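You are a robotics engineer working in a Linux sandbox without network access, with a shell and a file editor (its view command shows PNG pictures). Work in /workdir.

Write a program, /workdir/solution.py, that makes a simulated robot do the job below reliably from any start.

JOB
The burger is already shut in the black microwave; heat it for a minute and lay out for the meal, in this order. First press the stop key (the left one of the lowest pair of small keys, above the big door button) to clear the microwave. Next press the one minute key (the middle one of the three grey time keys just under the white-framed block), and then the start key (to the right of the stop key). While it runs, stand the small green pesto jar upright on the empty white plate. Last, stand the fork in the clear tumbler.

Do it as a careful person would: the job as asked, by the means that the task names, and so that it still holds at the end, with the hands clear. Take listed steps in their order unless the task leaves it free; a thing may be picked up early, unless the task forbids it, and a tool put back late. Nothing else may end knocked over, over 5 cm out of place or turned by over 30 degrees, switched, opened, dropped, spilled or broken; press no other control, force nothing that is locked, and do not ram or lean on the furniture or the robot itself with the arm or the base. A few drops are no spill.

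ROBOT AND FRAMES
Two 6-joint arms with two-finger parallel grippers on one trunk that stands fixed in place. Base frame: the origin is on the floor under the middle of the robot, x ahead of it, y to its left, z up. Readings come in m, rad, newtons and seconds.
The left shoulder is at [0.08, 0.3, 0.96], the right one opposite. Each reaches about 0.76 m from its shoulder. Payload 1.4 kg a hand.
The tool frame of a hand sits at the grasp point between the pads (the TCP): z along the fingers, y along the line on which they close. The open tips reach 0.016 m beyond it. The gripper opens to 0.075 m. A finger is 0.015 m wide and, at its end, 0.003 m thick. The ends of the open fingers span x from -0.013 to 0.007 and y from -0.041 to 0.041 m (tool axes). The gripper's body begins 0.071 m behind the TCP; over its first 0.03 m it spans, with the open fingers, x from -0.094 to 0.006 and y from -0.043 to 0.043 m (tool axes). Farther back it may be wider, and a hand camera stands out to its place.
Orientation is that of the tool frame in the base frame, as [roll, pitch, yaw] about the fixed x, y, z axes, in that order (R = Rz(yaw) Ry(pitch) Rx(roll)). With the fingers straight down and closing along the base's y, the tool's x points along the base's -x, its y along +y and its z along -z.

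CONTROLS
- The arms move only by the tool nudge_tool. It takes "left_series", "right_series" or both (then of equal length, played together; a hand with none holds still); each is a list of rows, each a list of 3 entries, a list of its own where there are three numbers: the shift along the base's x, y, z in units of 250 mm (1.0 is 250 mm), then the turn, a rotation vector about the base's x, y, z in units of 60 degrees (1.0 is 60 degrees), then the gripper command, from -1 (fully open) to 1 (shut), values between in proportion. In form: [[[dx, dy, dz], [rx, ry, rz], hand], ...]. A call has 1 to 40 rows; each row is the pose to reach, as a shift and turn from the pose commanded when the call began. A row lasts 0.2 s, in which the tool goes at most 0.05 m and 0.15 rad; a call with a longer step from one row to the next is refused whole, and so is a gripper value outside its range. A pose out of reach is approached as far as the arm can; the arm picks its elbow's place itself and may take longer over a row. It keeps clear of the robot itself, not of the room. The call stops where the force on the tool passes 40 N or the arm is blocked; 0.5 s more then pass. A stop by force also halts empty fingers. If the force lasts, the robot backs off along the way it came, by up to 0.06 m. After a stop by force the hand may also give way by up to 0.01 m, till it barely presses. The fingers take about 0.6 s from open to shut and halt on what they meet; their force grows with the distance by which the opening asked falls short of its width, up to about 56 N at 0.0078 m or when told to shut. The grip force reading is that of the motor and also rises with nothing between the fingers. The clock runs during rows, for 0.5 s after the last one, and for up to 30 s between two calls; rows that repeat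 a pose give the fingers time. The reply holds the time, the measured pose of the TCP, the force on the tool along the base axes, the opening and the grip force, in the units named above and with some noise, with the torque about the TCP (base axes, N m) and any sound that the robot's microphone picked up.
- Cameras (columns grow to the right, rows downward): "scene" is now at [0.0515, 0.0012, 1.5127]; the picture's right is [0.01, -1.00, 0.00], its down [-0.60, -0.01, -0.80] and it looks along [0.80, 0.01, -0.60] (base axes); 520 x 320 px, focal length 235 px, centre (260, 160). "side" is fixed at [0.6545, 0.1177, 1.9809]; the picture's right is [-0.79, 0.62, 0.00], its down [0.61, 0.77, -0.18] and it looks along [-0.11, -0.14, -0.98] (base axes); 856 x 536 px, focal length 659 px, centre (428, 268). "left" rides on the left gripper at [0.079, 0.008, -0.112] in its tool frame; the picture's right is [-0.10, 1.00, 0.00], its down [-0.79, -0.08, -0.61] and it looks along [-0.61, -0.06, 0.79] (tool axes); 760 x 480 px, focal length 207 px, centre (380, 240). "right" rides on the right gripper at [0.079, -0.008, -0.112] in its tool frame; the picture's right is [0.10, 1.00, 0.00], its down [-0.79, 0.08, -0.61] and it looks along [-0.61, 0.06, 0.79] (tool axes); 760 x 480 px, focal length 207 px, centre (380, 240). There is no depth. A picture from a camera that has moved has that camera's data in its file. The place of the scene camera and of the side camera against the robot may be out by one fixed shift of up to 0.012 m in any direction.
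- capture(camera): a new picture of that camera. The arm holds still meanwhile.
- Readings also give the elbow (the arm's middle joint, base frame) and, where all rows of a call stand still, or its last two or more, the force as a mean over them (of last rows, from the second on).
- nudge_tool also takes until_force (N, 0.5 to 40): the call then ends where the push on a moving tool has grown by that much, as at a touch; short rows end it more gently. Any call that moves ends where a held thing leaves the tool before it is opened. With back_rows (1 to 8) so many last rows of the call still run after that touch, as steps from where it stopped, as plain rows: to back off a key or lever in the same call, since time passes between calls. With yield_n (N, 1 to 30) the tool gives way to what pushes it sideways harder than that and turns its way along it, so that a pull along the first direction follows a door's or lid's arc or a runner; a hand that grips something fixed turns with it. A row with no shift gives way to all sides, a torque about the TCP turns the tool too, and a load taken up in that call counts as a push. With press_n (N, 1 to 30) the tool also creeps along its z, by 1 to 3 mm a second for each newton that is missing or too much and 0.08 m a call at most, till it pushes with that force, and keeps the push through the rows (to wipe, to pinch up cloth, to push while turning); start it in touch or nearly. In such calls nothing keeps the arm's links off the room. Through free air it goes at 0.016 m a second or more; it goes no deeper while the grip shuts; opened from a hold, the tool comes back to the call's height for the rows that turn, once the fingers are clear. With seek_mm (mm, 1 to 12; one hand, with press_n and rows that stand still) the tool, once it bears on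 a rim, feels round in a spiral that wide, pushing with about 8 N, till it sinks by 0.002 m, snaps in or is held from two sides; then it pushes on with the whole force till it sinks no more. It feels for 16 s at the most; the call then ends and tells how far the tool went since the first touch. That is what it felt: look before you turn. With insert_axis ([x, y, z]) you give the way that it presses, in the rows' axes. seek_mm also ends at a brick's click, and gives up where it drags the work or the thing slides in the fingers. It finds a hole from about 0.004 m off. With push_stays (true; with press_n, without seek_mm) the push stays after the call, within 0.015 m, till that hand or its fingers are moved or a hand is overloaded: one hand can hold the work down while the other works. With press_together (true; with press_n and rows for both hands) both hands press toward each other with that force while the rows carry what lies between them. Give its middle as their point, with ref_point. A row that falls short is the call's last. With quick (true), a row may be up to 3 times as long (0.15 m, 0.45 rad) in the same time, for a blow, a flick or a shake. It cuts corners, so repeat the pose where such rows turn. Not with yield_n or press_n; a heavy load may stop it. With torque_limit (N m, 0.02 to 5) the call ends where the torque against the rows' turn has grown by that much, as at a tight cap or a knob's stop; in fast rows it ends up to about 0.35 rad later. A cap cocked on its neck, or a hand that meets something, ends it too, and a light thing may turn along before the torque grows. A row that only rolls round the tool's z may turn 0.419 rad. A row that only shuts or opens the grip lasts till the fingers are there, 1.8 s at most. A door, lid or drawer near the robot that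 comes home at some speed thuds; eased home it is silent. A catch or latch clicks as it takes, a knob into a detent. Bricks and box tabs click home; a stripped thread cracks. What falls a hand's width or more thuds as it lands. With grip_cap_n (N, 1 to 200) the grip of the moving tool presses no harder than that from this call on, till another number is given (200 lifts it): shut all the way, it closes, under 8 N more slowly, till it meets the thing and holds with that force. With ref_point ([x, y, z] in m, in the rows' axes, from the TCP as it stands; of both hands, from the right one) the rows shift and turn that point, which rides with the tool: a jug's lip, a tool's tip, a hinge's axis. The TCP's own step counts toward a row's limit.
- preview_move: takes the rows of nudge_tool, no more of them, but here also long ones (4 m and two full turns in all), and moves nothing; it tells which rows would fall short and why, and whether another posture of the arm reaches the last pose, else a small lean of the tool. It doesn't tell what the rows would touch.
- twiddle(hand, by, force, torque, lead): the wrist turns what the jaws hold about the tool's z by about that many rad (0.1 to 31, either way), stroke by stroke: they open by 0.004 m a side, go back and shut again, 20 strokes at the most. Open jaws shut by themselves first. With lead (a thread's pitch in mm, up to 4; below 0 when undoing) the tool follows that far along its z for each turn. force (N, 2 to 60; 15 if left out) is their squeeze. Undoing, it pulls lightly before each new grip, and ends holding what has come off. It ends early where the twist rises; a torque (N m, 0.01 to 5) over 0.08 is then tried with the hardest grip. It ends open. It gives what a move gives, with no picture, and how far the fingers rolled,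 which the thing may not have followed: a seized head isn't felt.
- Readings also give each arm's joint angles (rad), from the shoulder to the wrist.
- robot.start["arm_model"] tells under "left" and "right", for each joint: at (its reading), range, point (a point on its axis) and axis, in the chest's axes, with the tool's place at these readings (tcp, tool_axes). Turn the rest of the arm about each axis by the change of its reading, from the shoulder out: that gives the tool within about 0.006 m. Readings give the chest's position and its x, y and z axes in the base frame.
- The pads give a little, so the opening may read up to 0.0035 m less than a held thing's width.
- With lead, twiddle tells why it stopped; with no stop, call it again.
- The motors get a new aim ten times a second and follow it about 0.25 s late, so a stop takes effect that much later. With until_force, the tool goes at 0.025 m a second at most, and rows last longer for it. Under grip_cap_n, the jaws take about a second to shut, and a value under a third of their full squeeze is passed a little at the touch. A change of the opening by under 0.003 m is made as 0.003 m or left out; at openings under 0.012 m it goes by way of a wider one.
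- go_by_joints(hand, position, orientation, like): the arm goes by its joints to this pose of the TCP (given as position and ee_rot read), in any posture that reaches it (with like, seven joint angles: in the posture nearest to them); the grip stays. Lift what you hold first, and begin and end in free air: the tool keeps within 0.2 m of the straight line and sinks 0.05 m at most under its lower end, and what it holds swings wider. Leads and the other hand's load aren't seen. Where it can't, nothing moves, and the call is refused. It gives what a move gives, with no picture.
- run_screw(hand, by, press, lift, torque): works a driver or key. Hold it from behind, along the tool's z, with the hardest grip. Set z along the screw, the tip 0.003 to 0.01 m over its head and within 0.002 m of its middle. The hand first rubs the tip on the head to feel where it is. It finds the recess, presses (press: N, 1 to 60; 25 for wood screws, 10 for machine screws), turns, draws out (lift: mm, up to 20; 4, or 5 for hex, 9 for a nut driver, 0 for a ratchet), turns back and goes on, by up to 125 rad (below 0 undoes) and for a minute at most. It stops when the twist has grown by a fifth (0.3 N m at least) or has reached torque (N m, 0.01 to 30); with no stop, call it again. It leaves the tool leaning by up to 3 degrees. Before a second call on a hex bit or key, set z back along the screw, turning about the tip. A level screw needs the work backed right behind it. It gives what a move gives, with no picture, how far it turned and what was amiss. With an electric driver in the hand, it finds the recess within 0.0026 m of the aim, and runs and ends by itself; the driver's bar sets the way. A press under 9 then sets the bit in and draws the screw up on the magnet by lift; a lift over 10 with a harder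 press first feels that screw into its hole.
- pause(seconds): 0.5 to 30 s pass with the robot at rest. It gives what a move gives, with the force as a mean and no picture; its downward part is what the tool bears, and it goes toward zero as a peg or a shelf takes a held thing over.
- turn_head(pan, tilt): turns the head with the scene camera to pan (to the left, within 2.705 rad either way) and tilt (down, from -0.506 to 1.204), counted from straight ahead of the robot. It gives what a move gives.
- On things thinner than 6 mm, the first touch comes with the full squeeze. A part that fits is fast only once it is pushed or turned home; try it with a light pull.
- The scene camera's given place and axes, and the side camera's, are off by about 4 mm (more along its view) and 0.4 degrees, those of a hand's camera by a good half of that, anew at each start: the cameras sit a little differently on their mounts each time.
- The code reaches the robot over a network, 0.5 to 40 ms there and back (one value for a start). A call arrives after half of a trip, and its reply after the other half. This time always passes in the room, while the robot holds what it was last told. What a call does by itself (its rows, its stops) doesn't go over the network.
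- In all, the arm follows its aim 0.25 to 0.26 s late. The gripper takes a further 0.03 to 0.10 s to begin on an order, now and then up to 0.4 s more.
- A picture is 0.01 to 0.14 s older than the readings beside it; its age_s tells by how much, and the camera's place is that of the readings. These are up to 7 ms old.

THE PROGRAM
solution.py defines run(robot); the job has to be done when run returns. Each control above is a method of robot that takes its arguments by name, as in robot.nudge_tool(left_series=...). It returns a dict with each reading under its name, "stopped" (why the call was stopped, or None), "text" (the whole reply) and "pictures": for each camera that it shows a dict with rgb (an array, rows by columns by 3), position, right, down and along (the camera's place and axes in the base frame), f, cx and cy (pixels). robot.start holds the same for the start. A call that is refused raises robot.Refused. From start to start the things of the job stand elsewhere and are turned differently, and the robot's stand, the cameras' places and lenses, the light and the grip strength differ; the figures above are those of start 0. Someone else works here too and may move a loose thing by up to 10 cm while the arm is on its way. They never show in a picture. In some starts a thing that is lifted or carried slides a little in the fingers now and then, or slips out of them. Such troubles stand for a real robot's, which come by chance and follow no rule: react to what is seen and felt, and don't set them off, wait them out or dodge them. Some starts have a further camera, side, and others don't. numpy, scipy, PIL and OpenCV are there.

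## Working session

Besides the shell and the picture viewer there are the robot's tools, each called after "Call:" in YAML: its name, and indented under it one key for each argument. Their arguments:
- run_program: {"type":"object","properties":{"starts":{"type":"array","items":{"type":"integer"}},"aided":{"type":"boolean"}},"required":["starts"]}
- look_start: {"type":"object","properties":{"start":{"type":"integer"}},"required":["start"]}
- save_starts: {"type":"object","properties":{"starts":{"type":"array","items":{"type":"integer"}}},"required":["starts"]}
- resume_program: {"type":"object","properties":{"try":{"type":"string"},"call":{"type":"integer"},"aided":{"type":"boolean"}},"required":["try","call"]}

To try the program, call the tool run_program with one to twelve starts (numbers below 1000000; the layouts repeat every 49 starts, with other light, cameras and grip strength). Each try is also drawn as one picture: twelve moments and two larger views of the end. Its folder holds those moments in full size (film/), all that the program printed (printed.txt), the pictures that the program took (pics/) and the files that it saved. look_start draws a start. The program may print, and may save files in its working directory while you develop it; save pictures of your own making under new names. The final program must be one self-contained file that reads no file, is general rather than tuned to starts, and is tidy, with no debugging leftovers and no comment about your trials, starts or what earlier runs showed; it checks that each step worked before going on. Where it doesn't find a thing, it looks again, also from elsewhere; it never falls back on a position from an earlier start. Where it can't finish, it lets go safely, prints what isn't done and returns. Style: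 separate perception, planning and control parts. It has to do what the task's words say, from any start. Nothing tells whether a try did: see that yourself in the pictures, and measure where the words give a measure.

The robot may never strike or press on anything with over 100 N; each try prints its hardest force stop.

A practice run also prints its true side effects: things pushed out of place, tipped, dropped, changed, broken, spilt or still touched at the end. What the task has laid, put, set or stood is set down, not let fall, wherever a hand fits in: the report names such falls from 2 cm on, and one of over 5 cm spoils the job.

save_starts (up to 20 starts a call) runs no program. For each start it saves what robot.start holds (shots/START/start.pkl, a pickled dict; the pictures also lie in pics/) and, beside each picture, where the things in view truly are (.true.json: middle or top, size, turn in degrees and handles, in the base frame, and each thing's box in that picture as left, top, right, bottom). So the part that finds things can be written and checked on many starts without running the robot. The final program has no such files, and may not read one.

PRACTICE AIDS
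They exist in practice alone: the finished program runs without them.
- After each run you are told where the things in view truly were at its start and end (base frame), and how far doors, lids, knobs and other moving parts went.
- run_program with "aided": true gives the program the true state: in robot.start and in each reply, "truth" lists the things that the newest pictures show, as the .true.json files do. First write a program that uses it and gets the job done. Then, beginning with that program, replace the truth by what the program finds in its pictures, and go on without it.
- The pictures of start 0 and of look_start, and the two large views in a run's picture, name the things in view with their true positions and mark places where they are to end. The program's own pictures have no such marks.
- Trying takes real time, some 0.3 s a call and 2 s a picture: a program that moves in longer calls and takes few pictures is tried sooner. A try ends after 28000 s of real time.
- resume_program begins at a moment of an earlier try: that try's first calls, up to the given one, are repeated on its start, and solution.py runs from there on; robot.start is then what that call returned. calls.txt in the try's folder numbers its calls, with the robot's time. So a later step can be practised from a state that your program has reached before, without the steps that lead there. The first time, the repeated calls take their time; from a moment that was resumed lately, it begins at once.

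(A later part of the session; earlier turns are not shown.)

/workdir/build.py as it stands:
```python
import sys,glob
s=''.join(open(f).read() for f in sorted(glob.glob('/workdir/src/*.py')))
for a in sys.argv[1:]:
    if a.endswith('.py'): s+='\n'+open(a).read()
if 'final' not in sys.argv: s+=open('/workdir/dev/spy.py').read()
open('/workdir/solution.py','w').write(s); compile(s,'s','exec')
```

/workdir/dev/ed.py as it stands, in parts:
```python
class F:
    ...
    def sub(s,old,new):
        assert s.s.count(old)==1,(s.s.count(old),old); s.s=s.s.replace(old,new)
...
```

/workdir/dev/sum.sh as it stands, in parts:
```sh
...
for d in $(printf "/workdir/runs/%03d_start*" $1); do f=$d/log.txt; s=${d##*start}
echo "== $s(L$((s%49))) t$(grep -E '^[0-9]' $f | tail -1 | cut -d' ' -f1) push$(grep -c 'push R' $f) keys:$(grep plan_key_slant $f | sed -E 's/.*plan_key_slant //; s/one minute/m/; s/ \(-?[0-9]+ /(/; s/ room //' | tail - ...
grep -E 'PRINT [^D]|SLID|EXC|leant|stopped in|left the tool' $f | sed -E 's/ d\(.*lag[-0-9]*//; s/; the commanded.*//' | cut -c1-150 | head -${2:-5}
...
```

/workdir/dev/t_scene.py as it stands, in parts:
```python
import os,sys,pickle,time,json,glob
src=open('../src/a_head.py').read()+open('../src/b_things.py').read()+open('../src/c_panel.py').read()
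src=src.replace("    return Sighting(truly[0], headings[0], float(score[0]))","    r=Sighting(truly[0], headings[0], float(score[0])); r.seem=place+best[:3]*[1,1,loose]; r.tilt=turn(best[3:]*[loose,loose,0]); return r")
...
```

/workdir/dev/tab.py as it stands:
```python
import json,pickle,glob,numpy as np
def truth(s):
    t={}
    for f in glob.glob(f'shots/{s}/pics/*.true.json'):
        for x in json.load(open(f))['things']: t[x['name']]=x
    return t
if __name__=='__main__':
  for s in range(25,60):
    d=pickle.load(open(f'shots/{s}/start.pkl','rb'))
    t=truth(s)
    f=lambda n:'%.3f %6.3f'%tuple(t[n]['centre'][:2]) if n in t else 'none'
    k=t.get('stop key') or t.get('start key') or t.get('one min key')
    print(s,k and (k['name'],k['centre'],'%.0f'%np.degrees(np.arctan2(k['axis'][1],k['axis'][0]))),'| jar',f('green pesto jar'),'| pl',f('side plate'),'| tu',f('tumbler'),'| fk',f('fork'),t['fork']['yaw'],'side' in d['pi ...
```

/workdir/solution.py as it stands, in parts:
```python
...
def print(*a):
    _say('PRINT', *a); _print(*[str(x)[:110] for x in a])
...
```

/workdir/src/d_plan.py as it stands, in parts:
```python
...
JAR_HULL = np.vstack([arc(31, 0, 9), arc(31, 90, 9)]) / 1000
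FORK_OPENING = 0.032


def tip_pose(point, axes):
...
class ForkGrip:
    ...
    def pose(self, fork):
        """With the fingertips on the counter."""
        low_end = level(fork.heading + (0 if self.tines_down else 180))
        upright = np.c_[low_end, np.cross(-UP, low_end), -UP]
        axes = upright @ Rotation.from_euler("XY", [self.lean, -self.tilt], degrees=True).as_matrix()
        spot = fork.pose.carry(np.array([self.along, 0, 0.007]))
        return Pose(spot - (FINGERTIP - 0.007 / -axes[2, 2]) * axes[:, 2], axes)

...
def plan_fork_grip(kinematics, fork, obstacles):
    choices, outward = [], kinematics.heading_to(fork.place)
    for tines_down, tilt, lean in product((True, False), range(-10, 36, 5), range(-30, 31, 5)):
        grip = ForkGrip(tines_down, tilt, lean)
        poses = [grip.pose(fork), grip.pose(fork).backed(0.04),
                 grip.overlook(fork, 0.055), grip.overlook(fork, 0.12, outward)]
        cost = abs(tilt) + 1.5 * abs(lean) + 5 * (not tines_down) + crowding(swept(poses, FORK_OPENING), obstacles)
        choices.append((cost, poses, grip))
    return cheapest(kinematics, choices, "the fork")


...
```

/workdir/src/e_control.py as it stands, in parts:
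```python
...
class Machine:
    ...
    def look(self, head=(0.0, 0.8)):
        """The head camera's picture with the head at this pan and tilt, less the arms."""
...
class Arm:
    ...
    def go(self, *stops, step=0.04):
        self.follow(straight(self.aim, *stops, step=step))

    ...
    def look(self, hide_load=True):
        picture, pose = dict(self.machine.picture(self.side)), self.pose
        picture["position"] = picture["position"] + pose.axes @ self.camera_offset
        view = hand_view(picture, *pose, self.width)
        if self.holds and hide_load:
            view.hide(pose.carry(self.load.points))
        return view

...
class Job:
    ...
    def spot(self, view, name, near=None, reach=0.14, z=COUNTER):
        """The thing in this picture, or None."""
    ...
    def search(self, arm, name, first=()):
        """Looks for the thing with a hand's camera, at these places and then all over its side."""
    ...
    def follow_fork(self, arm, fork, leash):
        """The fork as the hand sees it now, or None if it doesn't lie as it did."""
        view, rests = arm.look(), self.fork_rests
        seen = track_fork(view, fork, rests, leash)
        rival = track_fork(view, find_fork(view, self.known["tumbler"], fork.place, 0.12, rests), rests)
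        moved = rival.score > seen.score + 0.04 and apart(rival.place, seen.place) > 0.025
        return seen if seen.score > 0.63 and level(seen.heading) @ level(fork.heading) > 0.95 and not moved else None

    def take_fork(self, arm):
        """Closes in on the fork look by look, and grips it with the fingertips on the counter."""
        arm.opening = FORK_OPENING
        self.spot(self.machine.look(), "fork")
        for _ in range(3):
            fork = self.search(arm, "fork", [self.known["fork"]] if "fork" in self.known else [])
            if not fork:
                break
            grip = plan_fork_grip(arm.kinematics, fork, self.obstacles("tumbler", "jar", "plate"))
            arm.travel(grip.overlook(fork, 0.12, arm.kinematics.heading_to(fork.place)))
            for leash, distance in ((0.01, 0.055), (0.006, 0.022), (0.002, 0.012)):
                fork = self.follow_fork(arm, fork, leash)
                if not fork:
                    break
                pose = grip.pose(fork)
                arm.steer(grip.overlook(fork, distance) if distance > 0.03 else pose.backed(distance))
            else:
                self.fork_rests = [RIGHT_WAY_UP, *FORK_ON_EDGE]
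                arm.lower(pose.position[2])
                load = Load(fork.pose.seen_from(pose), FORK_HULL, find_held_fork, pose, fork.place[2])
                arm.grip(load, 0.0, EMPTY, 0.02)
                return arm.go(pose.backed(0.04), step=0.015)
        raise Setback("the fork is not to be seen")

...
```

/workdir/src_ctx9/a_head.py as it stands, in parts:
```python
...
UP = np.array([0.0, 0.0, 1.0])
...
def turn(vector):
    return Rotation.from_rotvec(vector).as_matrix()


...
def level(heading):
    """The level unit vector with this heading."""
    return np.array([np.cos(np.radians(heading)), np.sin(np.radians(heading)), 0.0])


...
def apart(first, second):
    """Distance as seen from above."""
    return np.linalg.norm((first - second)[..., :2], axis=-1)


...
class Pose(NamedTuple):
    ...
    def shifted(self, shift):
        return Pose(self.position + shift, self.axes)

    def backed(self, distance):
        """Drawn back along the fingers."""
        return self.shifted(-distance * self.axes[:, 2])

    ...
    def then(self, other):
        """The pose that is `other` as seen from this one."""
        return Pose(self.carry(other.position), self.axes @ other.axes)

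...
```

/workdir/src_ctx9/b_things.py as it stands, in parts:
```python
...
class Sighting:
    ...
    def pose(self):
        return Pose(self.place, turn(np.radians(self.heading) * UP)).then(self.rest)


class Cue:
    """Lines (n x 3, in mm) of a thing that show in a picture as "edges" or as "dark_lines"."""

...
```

View /workdir/m1.png

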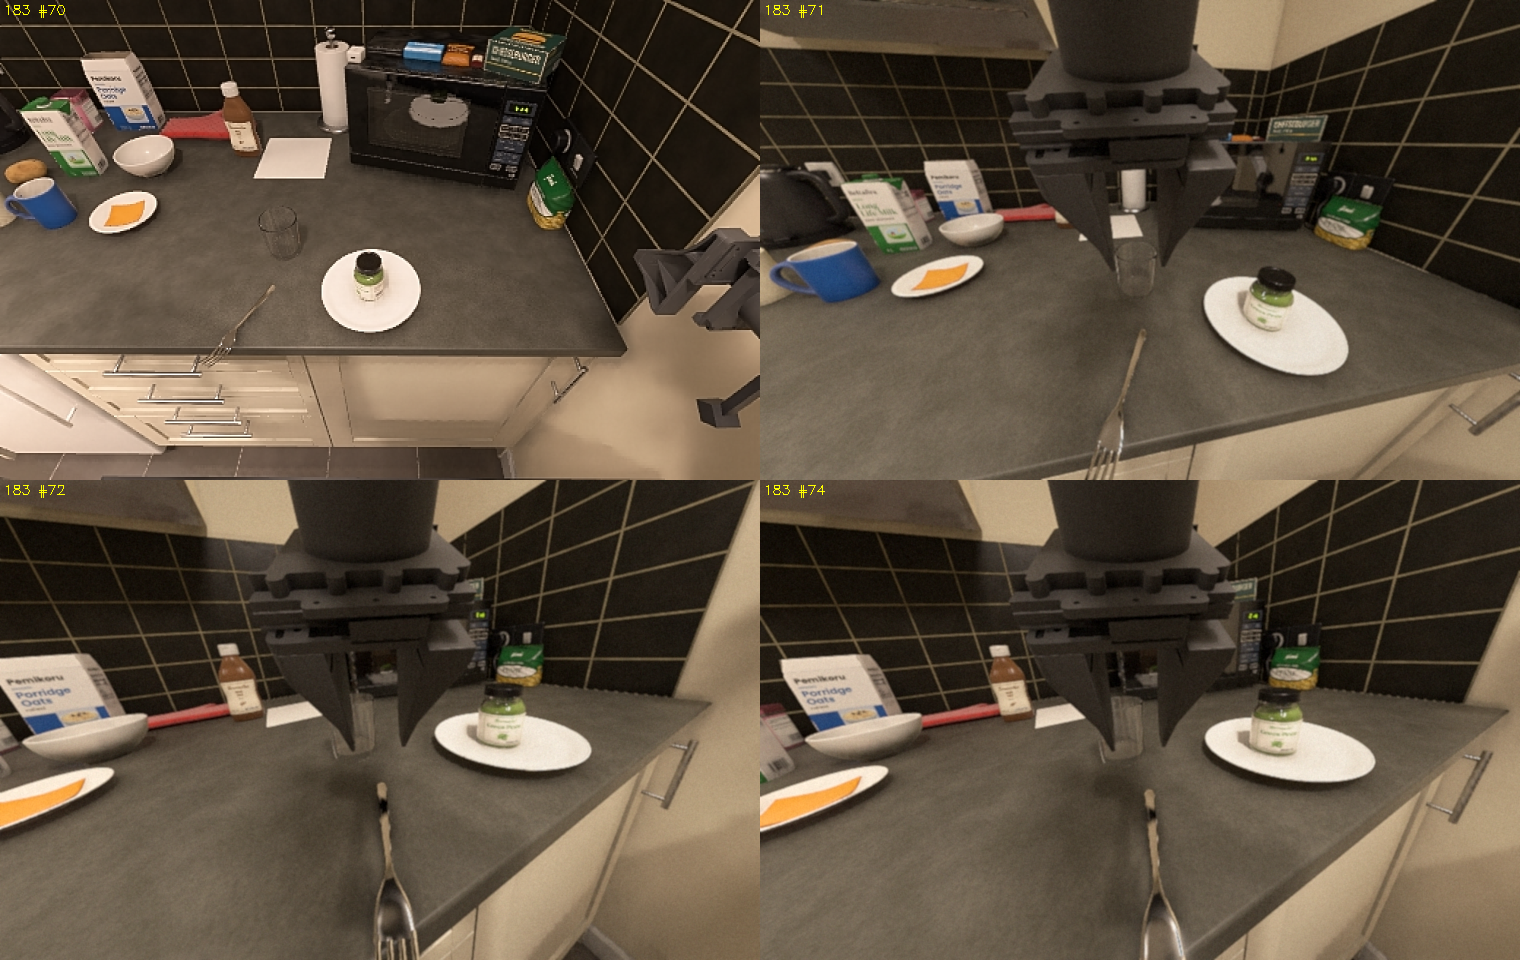

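```bash
cd /workdir; cp -r src src_ctx10a; ls dev | tr '\n' ' '; cat > /tmp/e.py <<'EOF'
from ed import F
with F('src/e_control.py') as f:
    f.sub('''        """The fork as the hand sees it now, or None if it doesn't lie as it did."""
''','''        """The fork as the hand sees it now, where it was or plainly elsewhere; else None."""
''')
    f.sub('''        moved = rival.score > seen.score + 0.04 and apart(rival.place, seen.place) > 0.025
        return seen if seen.score > 0.63 and level(seen.heading) @ level(fork.heading) > 0.95 and not moved else None
''','''        if rival.score > seen.score + 0.04 and not rival.agrees_with(seen):
            return rival if rival.score > 0.76 else None
        return seen if seen.score > 0.63 else None
''')
    f.sub('''        self.spot(self.machine.look(), "fork")
        for _ in range(3):
            fork = self.search(arm, "fork", [self.known["fork"]] if "fork" in self.known else [])
''','''        self.spot(self.machine.look(), "fork")
        fork = None
        for _ in range(4):
            fork = fork or self.search(arm, "fork", [self.known["fork"]] if "fork" in self.known else [])
''')
    f.sub('''                fork = self.follow_fork(arm, fork, leash)
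                if not fork:
                    break
''','''                before, fork = fork, self.follow_fork(arm, fork, leash)
                if not fork or not fork.agrees_with(before):
                    break
''')
    f.sub('''                return arm.go(pose.backed(0.04), step=0.015)''','''                return arm.go(pose.shifted(FORK_LIFT), step=0.015)''')
with F('src/d_plan.py') as f:
    f.sub('''FORK_OPENING = 0.032
''','''FORK_OPENING = 0.032
FORK_LIFT = 0.04 * UP       # straight up, so that a fork that slips out falls back in its place
''')
    f.sub('grip.pose(fork).backed(0.04),','grip.pose(fork).shifted(FORK_LIFT),')
with F('src/b_things.py') as f:
    f.sub('''        return Pose(self.place, turn(np.radians(self.heading) * UP)).then(self.rest)
''','''        return Pose(self.place, turn(np.radians(self.heading) * UP)).then(self.rest)

    def agrees_with(self, other):
        return apart(self.place, other.place) < 0.025 and level(self.heading) @ level(other.heading) > 0.95
''')
EOF
PYTHONPATH=dev python /tmp/e.py; grep -h "plan_fork_grip" runs/03*/log.txt runs/02*/log.txt | sed 's/.*ForkGrip//' | sort | uniq -c | sort -rn | head -30
```

```text
base.py carry_h.py core.py cover.py disp.pkl ed.py exp_keys.py fork.pkl kin.py lg.sh lint.py margins.py mk_fork.py mont.py notes.md o1.txt o2.txt p_drop.py p_drop2.py p_resume.py p_slip.py p_slip2.py panel.py panelmean.npy show.py spy.py sum.sh t1.py t_b.py t_cal.py t_depth.py t_disp.py t_disp2.py t_empty.py t_fcal.py t_ff.py t_ffv.py t_fore.py t_ft.py t_ftr.py t_fz.py t_hand.py t_held.py t_held2.py t_jz.py t_key.py t_key2.py t_ov.py t_ov2.py t_over.py t_pan2.py t_panel.py t_path.py t_plan.py t_plan2.py t_pz.py t_scene.py t_shots.py t_spare.py t_true.py tab.py timing.py ut.py vis.py x_edge.py x_lid.py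 x_slip.py      16 (tines_down=True, tilt=0, lean=0)
     12 (tines_down=False, tilt=0, lean=0)
     11 (tines_down=True, tilt=20, lean=0)
      8 (tines_down=True, tilt=0, lean=-5)
      7 (tines_down=True, tilt=25, lean=0)
      6 (tines_down=False, tilt=5, lean=0)
      5 (tines_down=False, tilt=10, lean=0)
      4 (tines_down=True, tilt=30, lean=0)
      3 (tines_down=True, tilt=15, lean=0)
      3 (tines_down=True, tilt=10, lean=0)
      3 (tines_down=True, tilt=0, lean=5)
      3 (tines_down=False, tilt=25, lean=0)
      3 (tines_down=False, tilt=20, lean=0)
      3 (tines_down=False, tilt=15, lean=0)
      2 (tines_down=True, tilt=5, lean=0)
      2 (tines_down=True, tilt=20, lean=10)
      2 (tines_down=True, tilt=10, lean=-5)
      2 (tines_down=True, tilt=-5, lean=0)
      2 (tines_down=False, tilt=15, lean=10)
      1 (tines_down=True, tilt=5, lean=5)
      1 (tines_down=True, tilt=35, lean=5)
      1 (tines_down=True, tilt=25, lean=-10)
      1 (tines_down=True, tilt=15, lean=20)
      1 (tines_down=True, tilt=0, lean=-10)
      1 (tines_down=False, tilt=30, lean=0)
      1 (tines_down=False, tilt=20, lean=15)
      1 (tines_down=False, tilt=15, lean=20)
      1 (tines_down=False, tilt=15, lean=15)
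      1 (tines_down=False, tilt=0, lean=5)
      1 (tines_down=False, tilt=0, lean=20)
```

```bash
cd /workdir; cat dev/t_plan2.py | head -40; ls shots | wc -l; grep -n "" runs/039_start183/calls.txt | sed -n '150,215p' | cut -c1-100
```

```text
import sys,pickle,time,glob; sys.path[:0]=['/workdir','/workdir/dev']
exec(''.join(open(f).read() for f in sorted(glob.glob('/workdir/src/*.py'))))
from tab import truth
out=[]
for s in range(49):
    d=pickle.load(open(f'shots/{s}/start.pkl','rb')); T=truth(s); L=Kinematics(d,'left')
    P={k:at_height(T[n]['centre'],.9) for k,n in dict(jar='green pesto jar',plate='side plate',tumbler='tumbler',fork='fork').items()}; P['jar']=P['plate']
    ob=lambda *n:[Obstacle(P[k],*SIZES[k]) for k in n]
    o=f'{s}:'; f=Sighting(P['fork'],T['fork']['yaw'])
    try:
        g=plan_fork_grip(L,f,ob('tumbler','jar','plate')); p=g.pose(f); e=L.solve([p,g.overlook(f,.055)])[0][:,2].min()
        en,rest=plan_insertion(L,f.pose.seen_from(p).carry(FORK_HULL),P['tumbler'],ob('jar','plate'))
        o+='%s%d,%d%s p%.0f'%('TF'[not g.tines_down],g.tilt,g.lean,' e%.1f'%e if e<.9 else '',-np.degrees(np.arcsin(rest.axes[2,2])))
    except Setback as e: o+=str(e)
    out.append(o.replace(',0',''))
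print(' | '.join(out))
60
150:150 138.9 s nudge_tool
151:151 138.9 s capture
152:152 139.2 s capture
153:153 143.2 s nudge_tool
154:154 143.2 s capture
155:155 147.7 s nudge_tool
156:156 147.7 s capture
157:157 153.4 s nudge_tool
158:158 153.4 s capture
159:159 157.9 s nudge_tool
160:160 157.9 s capture
161:161 163.4 s nudge_tool
162:162 164.1 s nudge_tool
163:163 164.8 s nudge_tool
164:164 165.6 s nudge_tool
165:165 166.3 s nudge_tool
166:166 167.6 s nudge_tool
167:167 169.1 s nudge_tool
168:168 170.0 s nudge_tool
169:169 171.2 s nudge_tool
170:170 174.5 s nudge_tool
171:171 174.5 s capture
172:172 174.9 s capture
173:173 179.0 s nudge_tool
174:174 179.0 s capture
175:175 183.5 s nudge_tool
176:176 183.6 s capture
177:177 188.8 s nudge_tool
178:178 188.9 s capture
179:179 193.0 s nudge_tool
180:180 193.0 s capture
181:181 197.9 s nudge_tool
182:182 197.9 s capture
183:183 202.2 s nudge_tool
184:184 202.2 s capture
185:185 206.7 s nudge_tool
186:186 207.8 s nudge_tool
187:187 210.7 s nudge_tool
188:188 210.7 s capture
189:189 211.1 s capture
190:190 214.8 s nudge_tool
191:191 214.8 s capture
192:192 218.5 s nudge_tool
193:193 218.5 s capture
194:194 223.3 s nudge_tool
195:195 223.3 s capture
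196:196 226.0 s nudge_tool
197:197 226.0 s capture
198:198 229.9 s nudge_tool
199:199 229.9 s capture
200:200 235.3 s nudge_tool
201:201 235.3 s capture
202:202 239.2 s nudge_tool
203:203 239.3 s capture
204:204 244.5 s nudge_tool
205:205 245.7 s nudge_tool
206:206 248.6 s nudge_tool
207:207 248.6 s capture
208:208 248.9 s capture
209:209 253.0 s nudge_tool
210:210 253.0 s capture
211:211 258.1 s nudge_tool
212:212 258.1 s capture
213:213 263.7 s nudge_tool
214:214 263.7 s capture
215:215 268.1 s nudge_tool
```

```bash
cd /workdir; python dev/t_plan2.py; sed 's#/workdir/src/#/workdir/src_ctx10a/#' dev/t_plan2.py > /tmp/t_old.py; echo; python /tmp/t_old.py; python build.py dev/p_resume.py
```

```text
0:F15 p12 | 1:T35 p-0 | 2:F15 p12 | 3:T0 p12 | 4:T0 p12 | 5:F5 p20 | 6:T0 p12 | 7:F0 p24 | 8:T0 p12 | 9:T0 p12 | 10:T0 p12 | 11:F5 p20 | 12:T0,-5 p12 | 13:T0 p12 | 14:F0 p24 | 15:T25,15 p-0 | 16:T0 p12 | 17:F0 p24 | 18:T20 p-0 | 19:F0 p24 | 20:F0 p24 | 21:F5 e0.9 p20 | 22:T15 p-0 | 23:T10 p4 | 24:T0 p12 | 25:T0 p12 | 26:T0 p12 | 27:T0,5 p12 | 28:T5 p8 | 29:T20 p-0 | 30:T0 p12 | 31:T0 p12 | 32:T-5 p16 | 33:T0 p12 | 34:F10 p12 | 35:T0,-10 p12 | 36:T15 p-0 | 37:F0 p24 | 38:T15 p-0 | 39:F5 p20 | 40:T20 p-0 | 41:T20,-5 p-0 | 42:T0 p12 | 43:F5 p20 | 44:T30,5 p-0 | 45:T0 p12 | 46:T5 p8 | 47:F15,5 p12 | 48:T0 p12

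0:F15 p12 | 1:T30 e0.8 p-0 | 2:F15 p12 | 3:T0 p12 | 4:T0 p12 | 5:F5 p20 | 6:T0 p12 | 7:F0 p24 | 8:T0 p12 | 9:T0 p12 | 10:T0 p12 | 11:F5 p20 | 12:T0,-5 p12 | 13:T0 p12 | 14:F0 p24 | 15:T20,15 p-0 | 16:T0 p12 | 17:F0 p24 | 18:T20 p-0 | 19:F0 p24 | 20:F0 p24 | 21:F5 e0.9 p20 | 22:T15 p-0 | 23:T10 p4 | 24:T0 p12 | 25:T0 p12 | 26:T0 p12 | 27:T0,5 p12 | 28:T5 p8 | 29:T20 p-0 | 30:T0 p12 | 31:T0 p12 | 32:T-5 p16 | 33:T0 p12 | 34:F10 p12 | 35:T0,-10 p12 | 36:T15 p-0 | 37:F0 p24 | 38:T15 p-0 | 39:F5 p20 | 40:T15 e0.9 p-0 | 41:T20,-5 p-0 | 42:T0 p12 | 43:F5 p20 | 44:T25,5 p-0 | 45:T0 p12 | 46:T5 p8 | 47:F15,5 p12 | 48:T0 p12
```

Call:
resume_program:
  try: "039_start183"
  call: 170
  aided: true

```text
start 183: the program ran to its end; ended at 229 s after 46 calls; force stops 0; side effects: none; picture: runs/040_start183/film.png
truly, at the start (base frame, m): stop key middle [0.804, -0.289, 0.976], slid to -0.0 (shut 0.0, open 0.001); one min key middle [0.798, -0.309, 1.046], slid to -0.0 (shut 0.0, open 0.001); start key middle [0.793, -0.327, 0.977], slid to -0.0 (shut 0.0, open 0.001); green pesto jar middle [0.59, -0.265, 0.943], turned -171.0 degrees; side plate middle [0.472, 0.023, 0.91], turned 5.0 degrees; fork middle [0.426, 0.257, 0.911], turned 152.0 degrees; tumbler middle [0.591, 0.223, 0.946], turned -177.0 degrees; lid middle [0.59, -0.265, 0.983], turned -171.0 degrees; top drawer middle [0.592, 0.467, 0.779], slid to 0.0 (shut 0.0, open 0.475); second drawer middle [0.592, 0.467, 0.635], slid to 0.0 (shut 0.0, open 0.475); right cupboard door middle [0.394, -0.135, 0.51], turned to 0.0 degrees (shut 0.0, open 108.0); pasta bag middle [0.714, -0.409, 0.962], turned -180.0 degrees
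truly, at the end (base frame, m): stop key middle [0.804, -0.289, 0.976], slid to -0.0 (shut 0.0, open 0.001); one min key middle [0.798, -0.309, 1.046], slid to -0.0 (shut 0.0, open 0.001); start key middle [0.793, -0.327, 0.977], slid to -0.0 (shut 0.0, open 0.001); green pesto jar middle [0.474, 0.026, 0.949], turned -135.0 degrees; side plate middle [0.472, 0.023, 0.91], turned 5.0 degrees; fork middle [0.62, 0.223, 0.99], turned -179.0 degrees; tumbler middle [0.589, 0.222, 0.946], turned -176.0 degrees; lid middle [0.474, 0.026, 0.989], turned -135.0 degrees
truly, parts that move: stop key slides from 0 (shut) to 1 (open) mm: -0 at the start, -0 to -0 on the way, -0 at the end; one min key slides from 0 (shut) to 1 (open) mm: -0 at the start, -0 to -0 on the way, -0 at the end; start key slides from 0 (shut) to 1 (open) mm: -0 at the start, -0 to -0 on the way, -0 at the end; top drawer slides from 0 (shut) to 475 (open) mm: 0 at the start, 0 to 0 on the way, 0 at the end; second drawer slides from 0 (shut) to 475 (open) mm: 0 at the start, 0 to 0 on the way, 0 at the end; right cupboard door turns from 0 (shut) to 108 (open) degrees: 0 at the start, 0 to 0 on the way, 0 at the end; thaw by weight key slides from 0 (shut) to 1 (open) mm: -0 at the start, -0 to -0 on the way, -0 at the end; pizza key slides from 0 (shut) to 1 (open) mm: -0 at the start, -0 to -0 on the way, -0 at the end
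Done.
```

```bash
cd /workdir; cut -c1-200 runs/040_start183/log.txt | sed -n '1,60p'
```

```text
175.9 get_ready/park L n1 d(2.4 0.1 1.9) p(159.1 580.3 1148.2) F(-0 1 2) w75 lag-2 R n1 d(-1.9 -2.2 1.0) p(301.0 -329.9 1199.1) F(1 1 -1) w75 lag-1
   #2 camera_offset (-1.0 -1.3 1.8) 0.59
   #3 camera_offset (-0.3 -1.1 -0.2) 0.94
177.5 survey/look
   #4 find_round scene e plate 0.98 (477 19 900) err(5 -4)
   #5 find_round scene sto jar 0.58 (487 22 900) err(13 -4)
   #6 find_round scene tumbler 0.50 (596 219 900) err(5 -4)
   #7 find_round scene tumbler 0.51 (596 219 900) err(5 -4)
   #8 find_fork scene fork 0.61 (450 242 900) h163E err(51 -25) 7
182.3 search/travel L n11 d(214.8 -327.0 -39.6) p(377.2 255.3 1110.7) F(1 0 -0) w32 lag0
   #9 find_fork left fork 0.62 (452 255 893) h154 err(53 -12) -2
   #9 plan_fork_grip ForkGrip(tines_down=True, tilt=25, lean=0)
186.0 take_fork/travel L n5 d(36.1 14.1 -106.3) p(413.9 265.9 1010.4) F(4 -1 2) w32 lag6
   #10 track_fork left fork 0.60 (439 259 892) h340E err(40 -8) -176
   #10 find_fork left fork 0.42 (393 278 900) h513 err(-6 11) -3
   #10 track_fork left fork 0.87 (399 275 900) h513 err(-0 8) -3
   #10 plan_fork_grip ForkGrip(tines_down=True, tilt=0, lean=0)
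191.2 take_fork/travel L n5 d(-23.8 3.1 25.7) p(388.4 271.8 1030.7) F(-5 1 -4) w32 lag1
   #11 track_fork left fork 0.89 (400 268 900) h511 err(1 1) -5
   #11 find_fork left fork 0.57 (444 243 896) h152 err(45 -24) -4
   #11 track_fork left fork 0.78 (426 252 896) h158E err(27 -15) 2
195.6 take_fork/steer L n4 d(14.5 -4.8 -60.0) p(403.1 266.5 972.2) F(-2 1 0) w32 lag2
   #12 track_fork left fork 0.89 (402 265 898) h511 err(3 -2) -5
   #12 find_fork left fork 0.62 (403 265 898) h511 err(4 -2) -5
   #12 track_fork left fork 0.89 (402 265 897) h511 err(3 -2) -5
200.7 take_fork/steer L n3 d(27.8 -17.1 -36.6) p(431.0 250.5 938.5) F(-5 2 -1) w32 lag5
   #13 track_fork left fork 0.89 (402 268 896) h511 err(3 1) -5
   #13 find_fork left fork 0.62 (433 252 896) h337E err(34 -15) -179
   #13 track_fork left fork 0.77 (430 254 892) h338E err(31 -13) -178
204.9 take_fork/steer L n1 d(-0.4 1.2 -14.2) p(434.9 250.5 925.6) F(3 -0 2) w32 lag7
205.6 take_fork/lower L n1 d(0.0 0.0 -6.0) p(433.3 250.1 918.9) F(3 -0 2) w32 lag6
206.3 take_fork/lower L n1 d(0.0 0.0 -6.0) p(433.1 249.8 916.0) F(3 0 5) w32 lag9
207.1 take_fork/lower L n1 d(0.0 0.0 -6.0) p(433.0 250.0 915.7) F(8 0 8) w32 lag15
208.2 grip/set_fingers L n2 d(0.0 0.0 0.0) p(432.1 247.7 915.6) F(3 -1 7) w9 lag15
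   TRUE fork (397 262 911) yaw 155.0 tilt 3 [0.899, 0.922]
209.5 stand_fork/take_fork L n4 d(1.5 2.2 51.3) p(432.1 249.6 952.9) F(-6 0 -3) w9 lag1 in(37 -6 4) tilt3/p89
211.6 place_fork/travel L n8 d(112.0 81.2 162.7) p(541.0 331.9 1113.3) F(-9 -1 -7) w9 lag-2 in(36 -3 -1) tilt43/p45
   #15 find_round left tumbler 0.55 (584 224 889) err(-7 1)
213.9 stand_fork/place_fork L n5 d(73.4 -113.2 31.8) p(614.4 224.0 1143.9) F(5 1 2) w9 lag-3 in(32 -3 -3) tilt76/p13
215.2 settle/steer L n1 d(1.6 -4.2 -15.1) p(616.5 219.1 1130.7) F(7 0 2) w9 lag-1 in(32 -3 -3) tilt77/p12
   #17 find_round scene tumbler 0.37 (597 218 900) err(6 -5)
216.5 place_fork/steer L n3 d(-0.5 0.7 -48.9) p(615.2 218.0 1087.6) F(1 1 3) w9 lag5 in(32 -3 -3) tilt77/p11
217.4 place_fork/steer L n2 d(-13.1 4.4 -36.8) p(606.1 221.7 1049.6) F(4 0 1) w9 lag4 in(32 -5 -2) tilt77/p12
218.5 set_down/lower L n3 d(0.0 0.0 -15.8) p(604.1 221.5 1039.7) F(0 1 2) w9 lag10 in(31 -4 -3) tilt78/p11
219.3 set_down/lower L n1 d(0.0 0.0 -6.0) p(605.2 221.4 1036.4) F(0 -0 4) w9 lag12 in(31 -4 -2) tilt78/p11
220.0 set_down/lower L n1 d(0.0 0.0 -6.0) p(608.0 221.2 1036.6) F(1 -0 4) w9 lag19 in(30 -4 -3) tilt79/p9
220.7 place_fork/set_down L n1 d(0.0 0.0 8.9) p(608.3 221.9 1036.9) F(-2 0 -1) w9 lag10 in(31 -5 -2) tilt79/p10
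   #18 find_round scene tumbler 0.30 (594 217 900) err(3 -6)
222.0 place_fork/set_fingers L n2 d(0.0 0.0 0.0) p(605.6 221.9 1029.9) F(-3 1 -0) w50 lag3
   TRUE fork (620 223 990) yaw -179.0 tilt 58 [0.902, 1.078]
223.5 stand_fork/place_fork L n5 d(-118.0 18.6 103.8) p(487.9 239.5 1127.6) F(-2 -1 -4) w50 lag-3
225.0 fork_in_tumbler/travel L n5 d(39.2 64.5 -15.7) p(526.8 301.4 1118.4) F(-9 -0 -8) w50 lag3
   #19 find_round left tumbler 0.56 (584 223 891) err(-7 0)
   #19 find_standing_fork 0.76
228.8 stand_fork/park L n11 d(-365.1 276.4 35.0) p(163.6 586.5 1158.6) F(4 1 0) w50 lag9
PRINT Done.
```

```bash
cd /workdir; python build.py final; python dev/lint.py 120; cp solution.py final_v3.py; wc -l solution.py; tail -5 solution.py; python -c "
for s in range(201000,201036): print(s, s%49, end=' | ')"
```

```text
unused arg plate_shape distance
1690 lines; >120: 0 >130: 0 >140: 0
['print(f"Setback: {setback}.")', 'print(f"Not done: {\', \'.join(list(steps)[index:])} ({trouble}).")', 'print("Done.")']
1690 solution.py
            job.attempt(step)
        except (Setback, robot.Refused) as trouble:
            print(f"Not done: {', '.join(list(steps)[index:])} ({trouble}).")
            return
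    print("Done.")
201000 2 | 201001 3 | 201002 4 | 201003 5 | 201004 6 | 201005 7 | 201006 8 | 201007 9 | 201008 10 | 201009 11 | 201010 12 | 201011 13 | 201012 14 | 201013 15 | 201014 16 | 201015 17 | 201016 18 | 201017 19 | 201018 20 | 201019 21 | 201020 22 | 201021 23 | 201022 24 | 201023 25 | 201024 26 | 201025 27 | 201026 28 | 201027 29 | 201028 30 | 201029 31 | 201030 32 | 201031 33 | 201032 34 | 201033 35 | 201034 36 | 201035 37 | 
```

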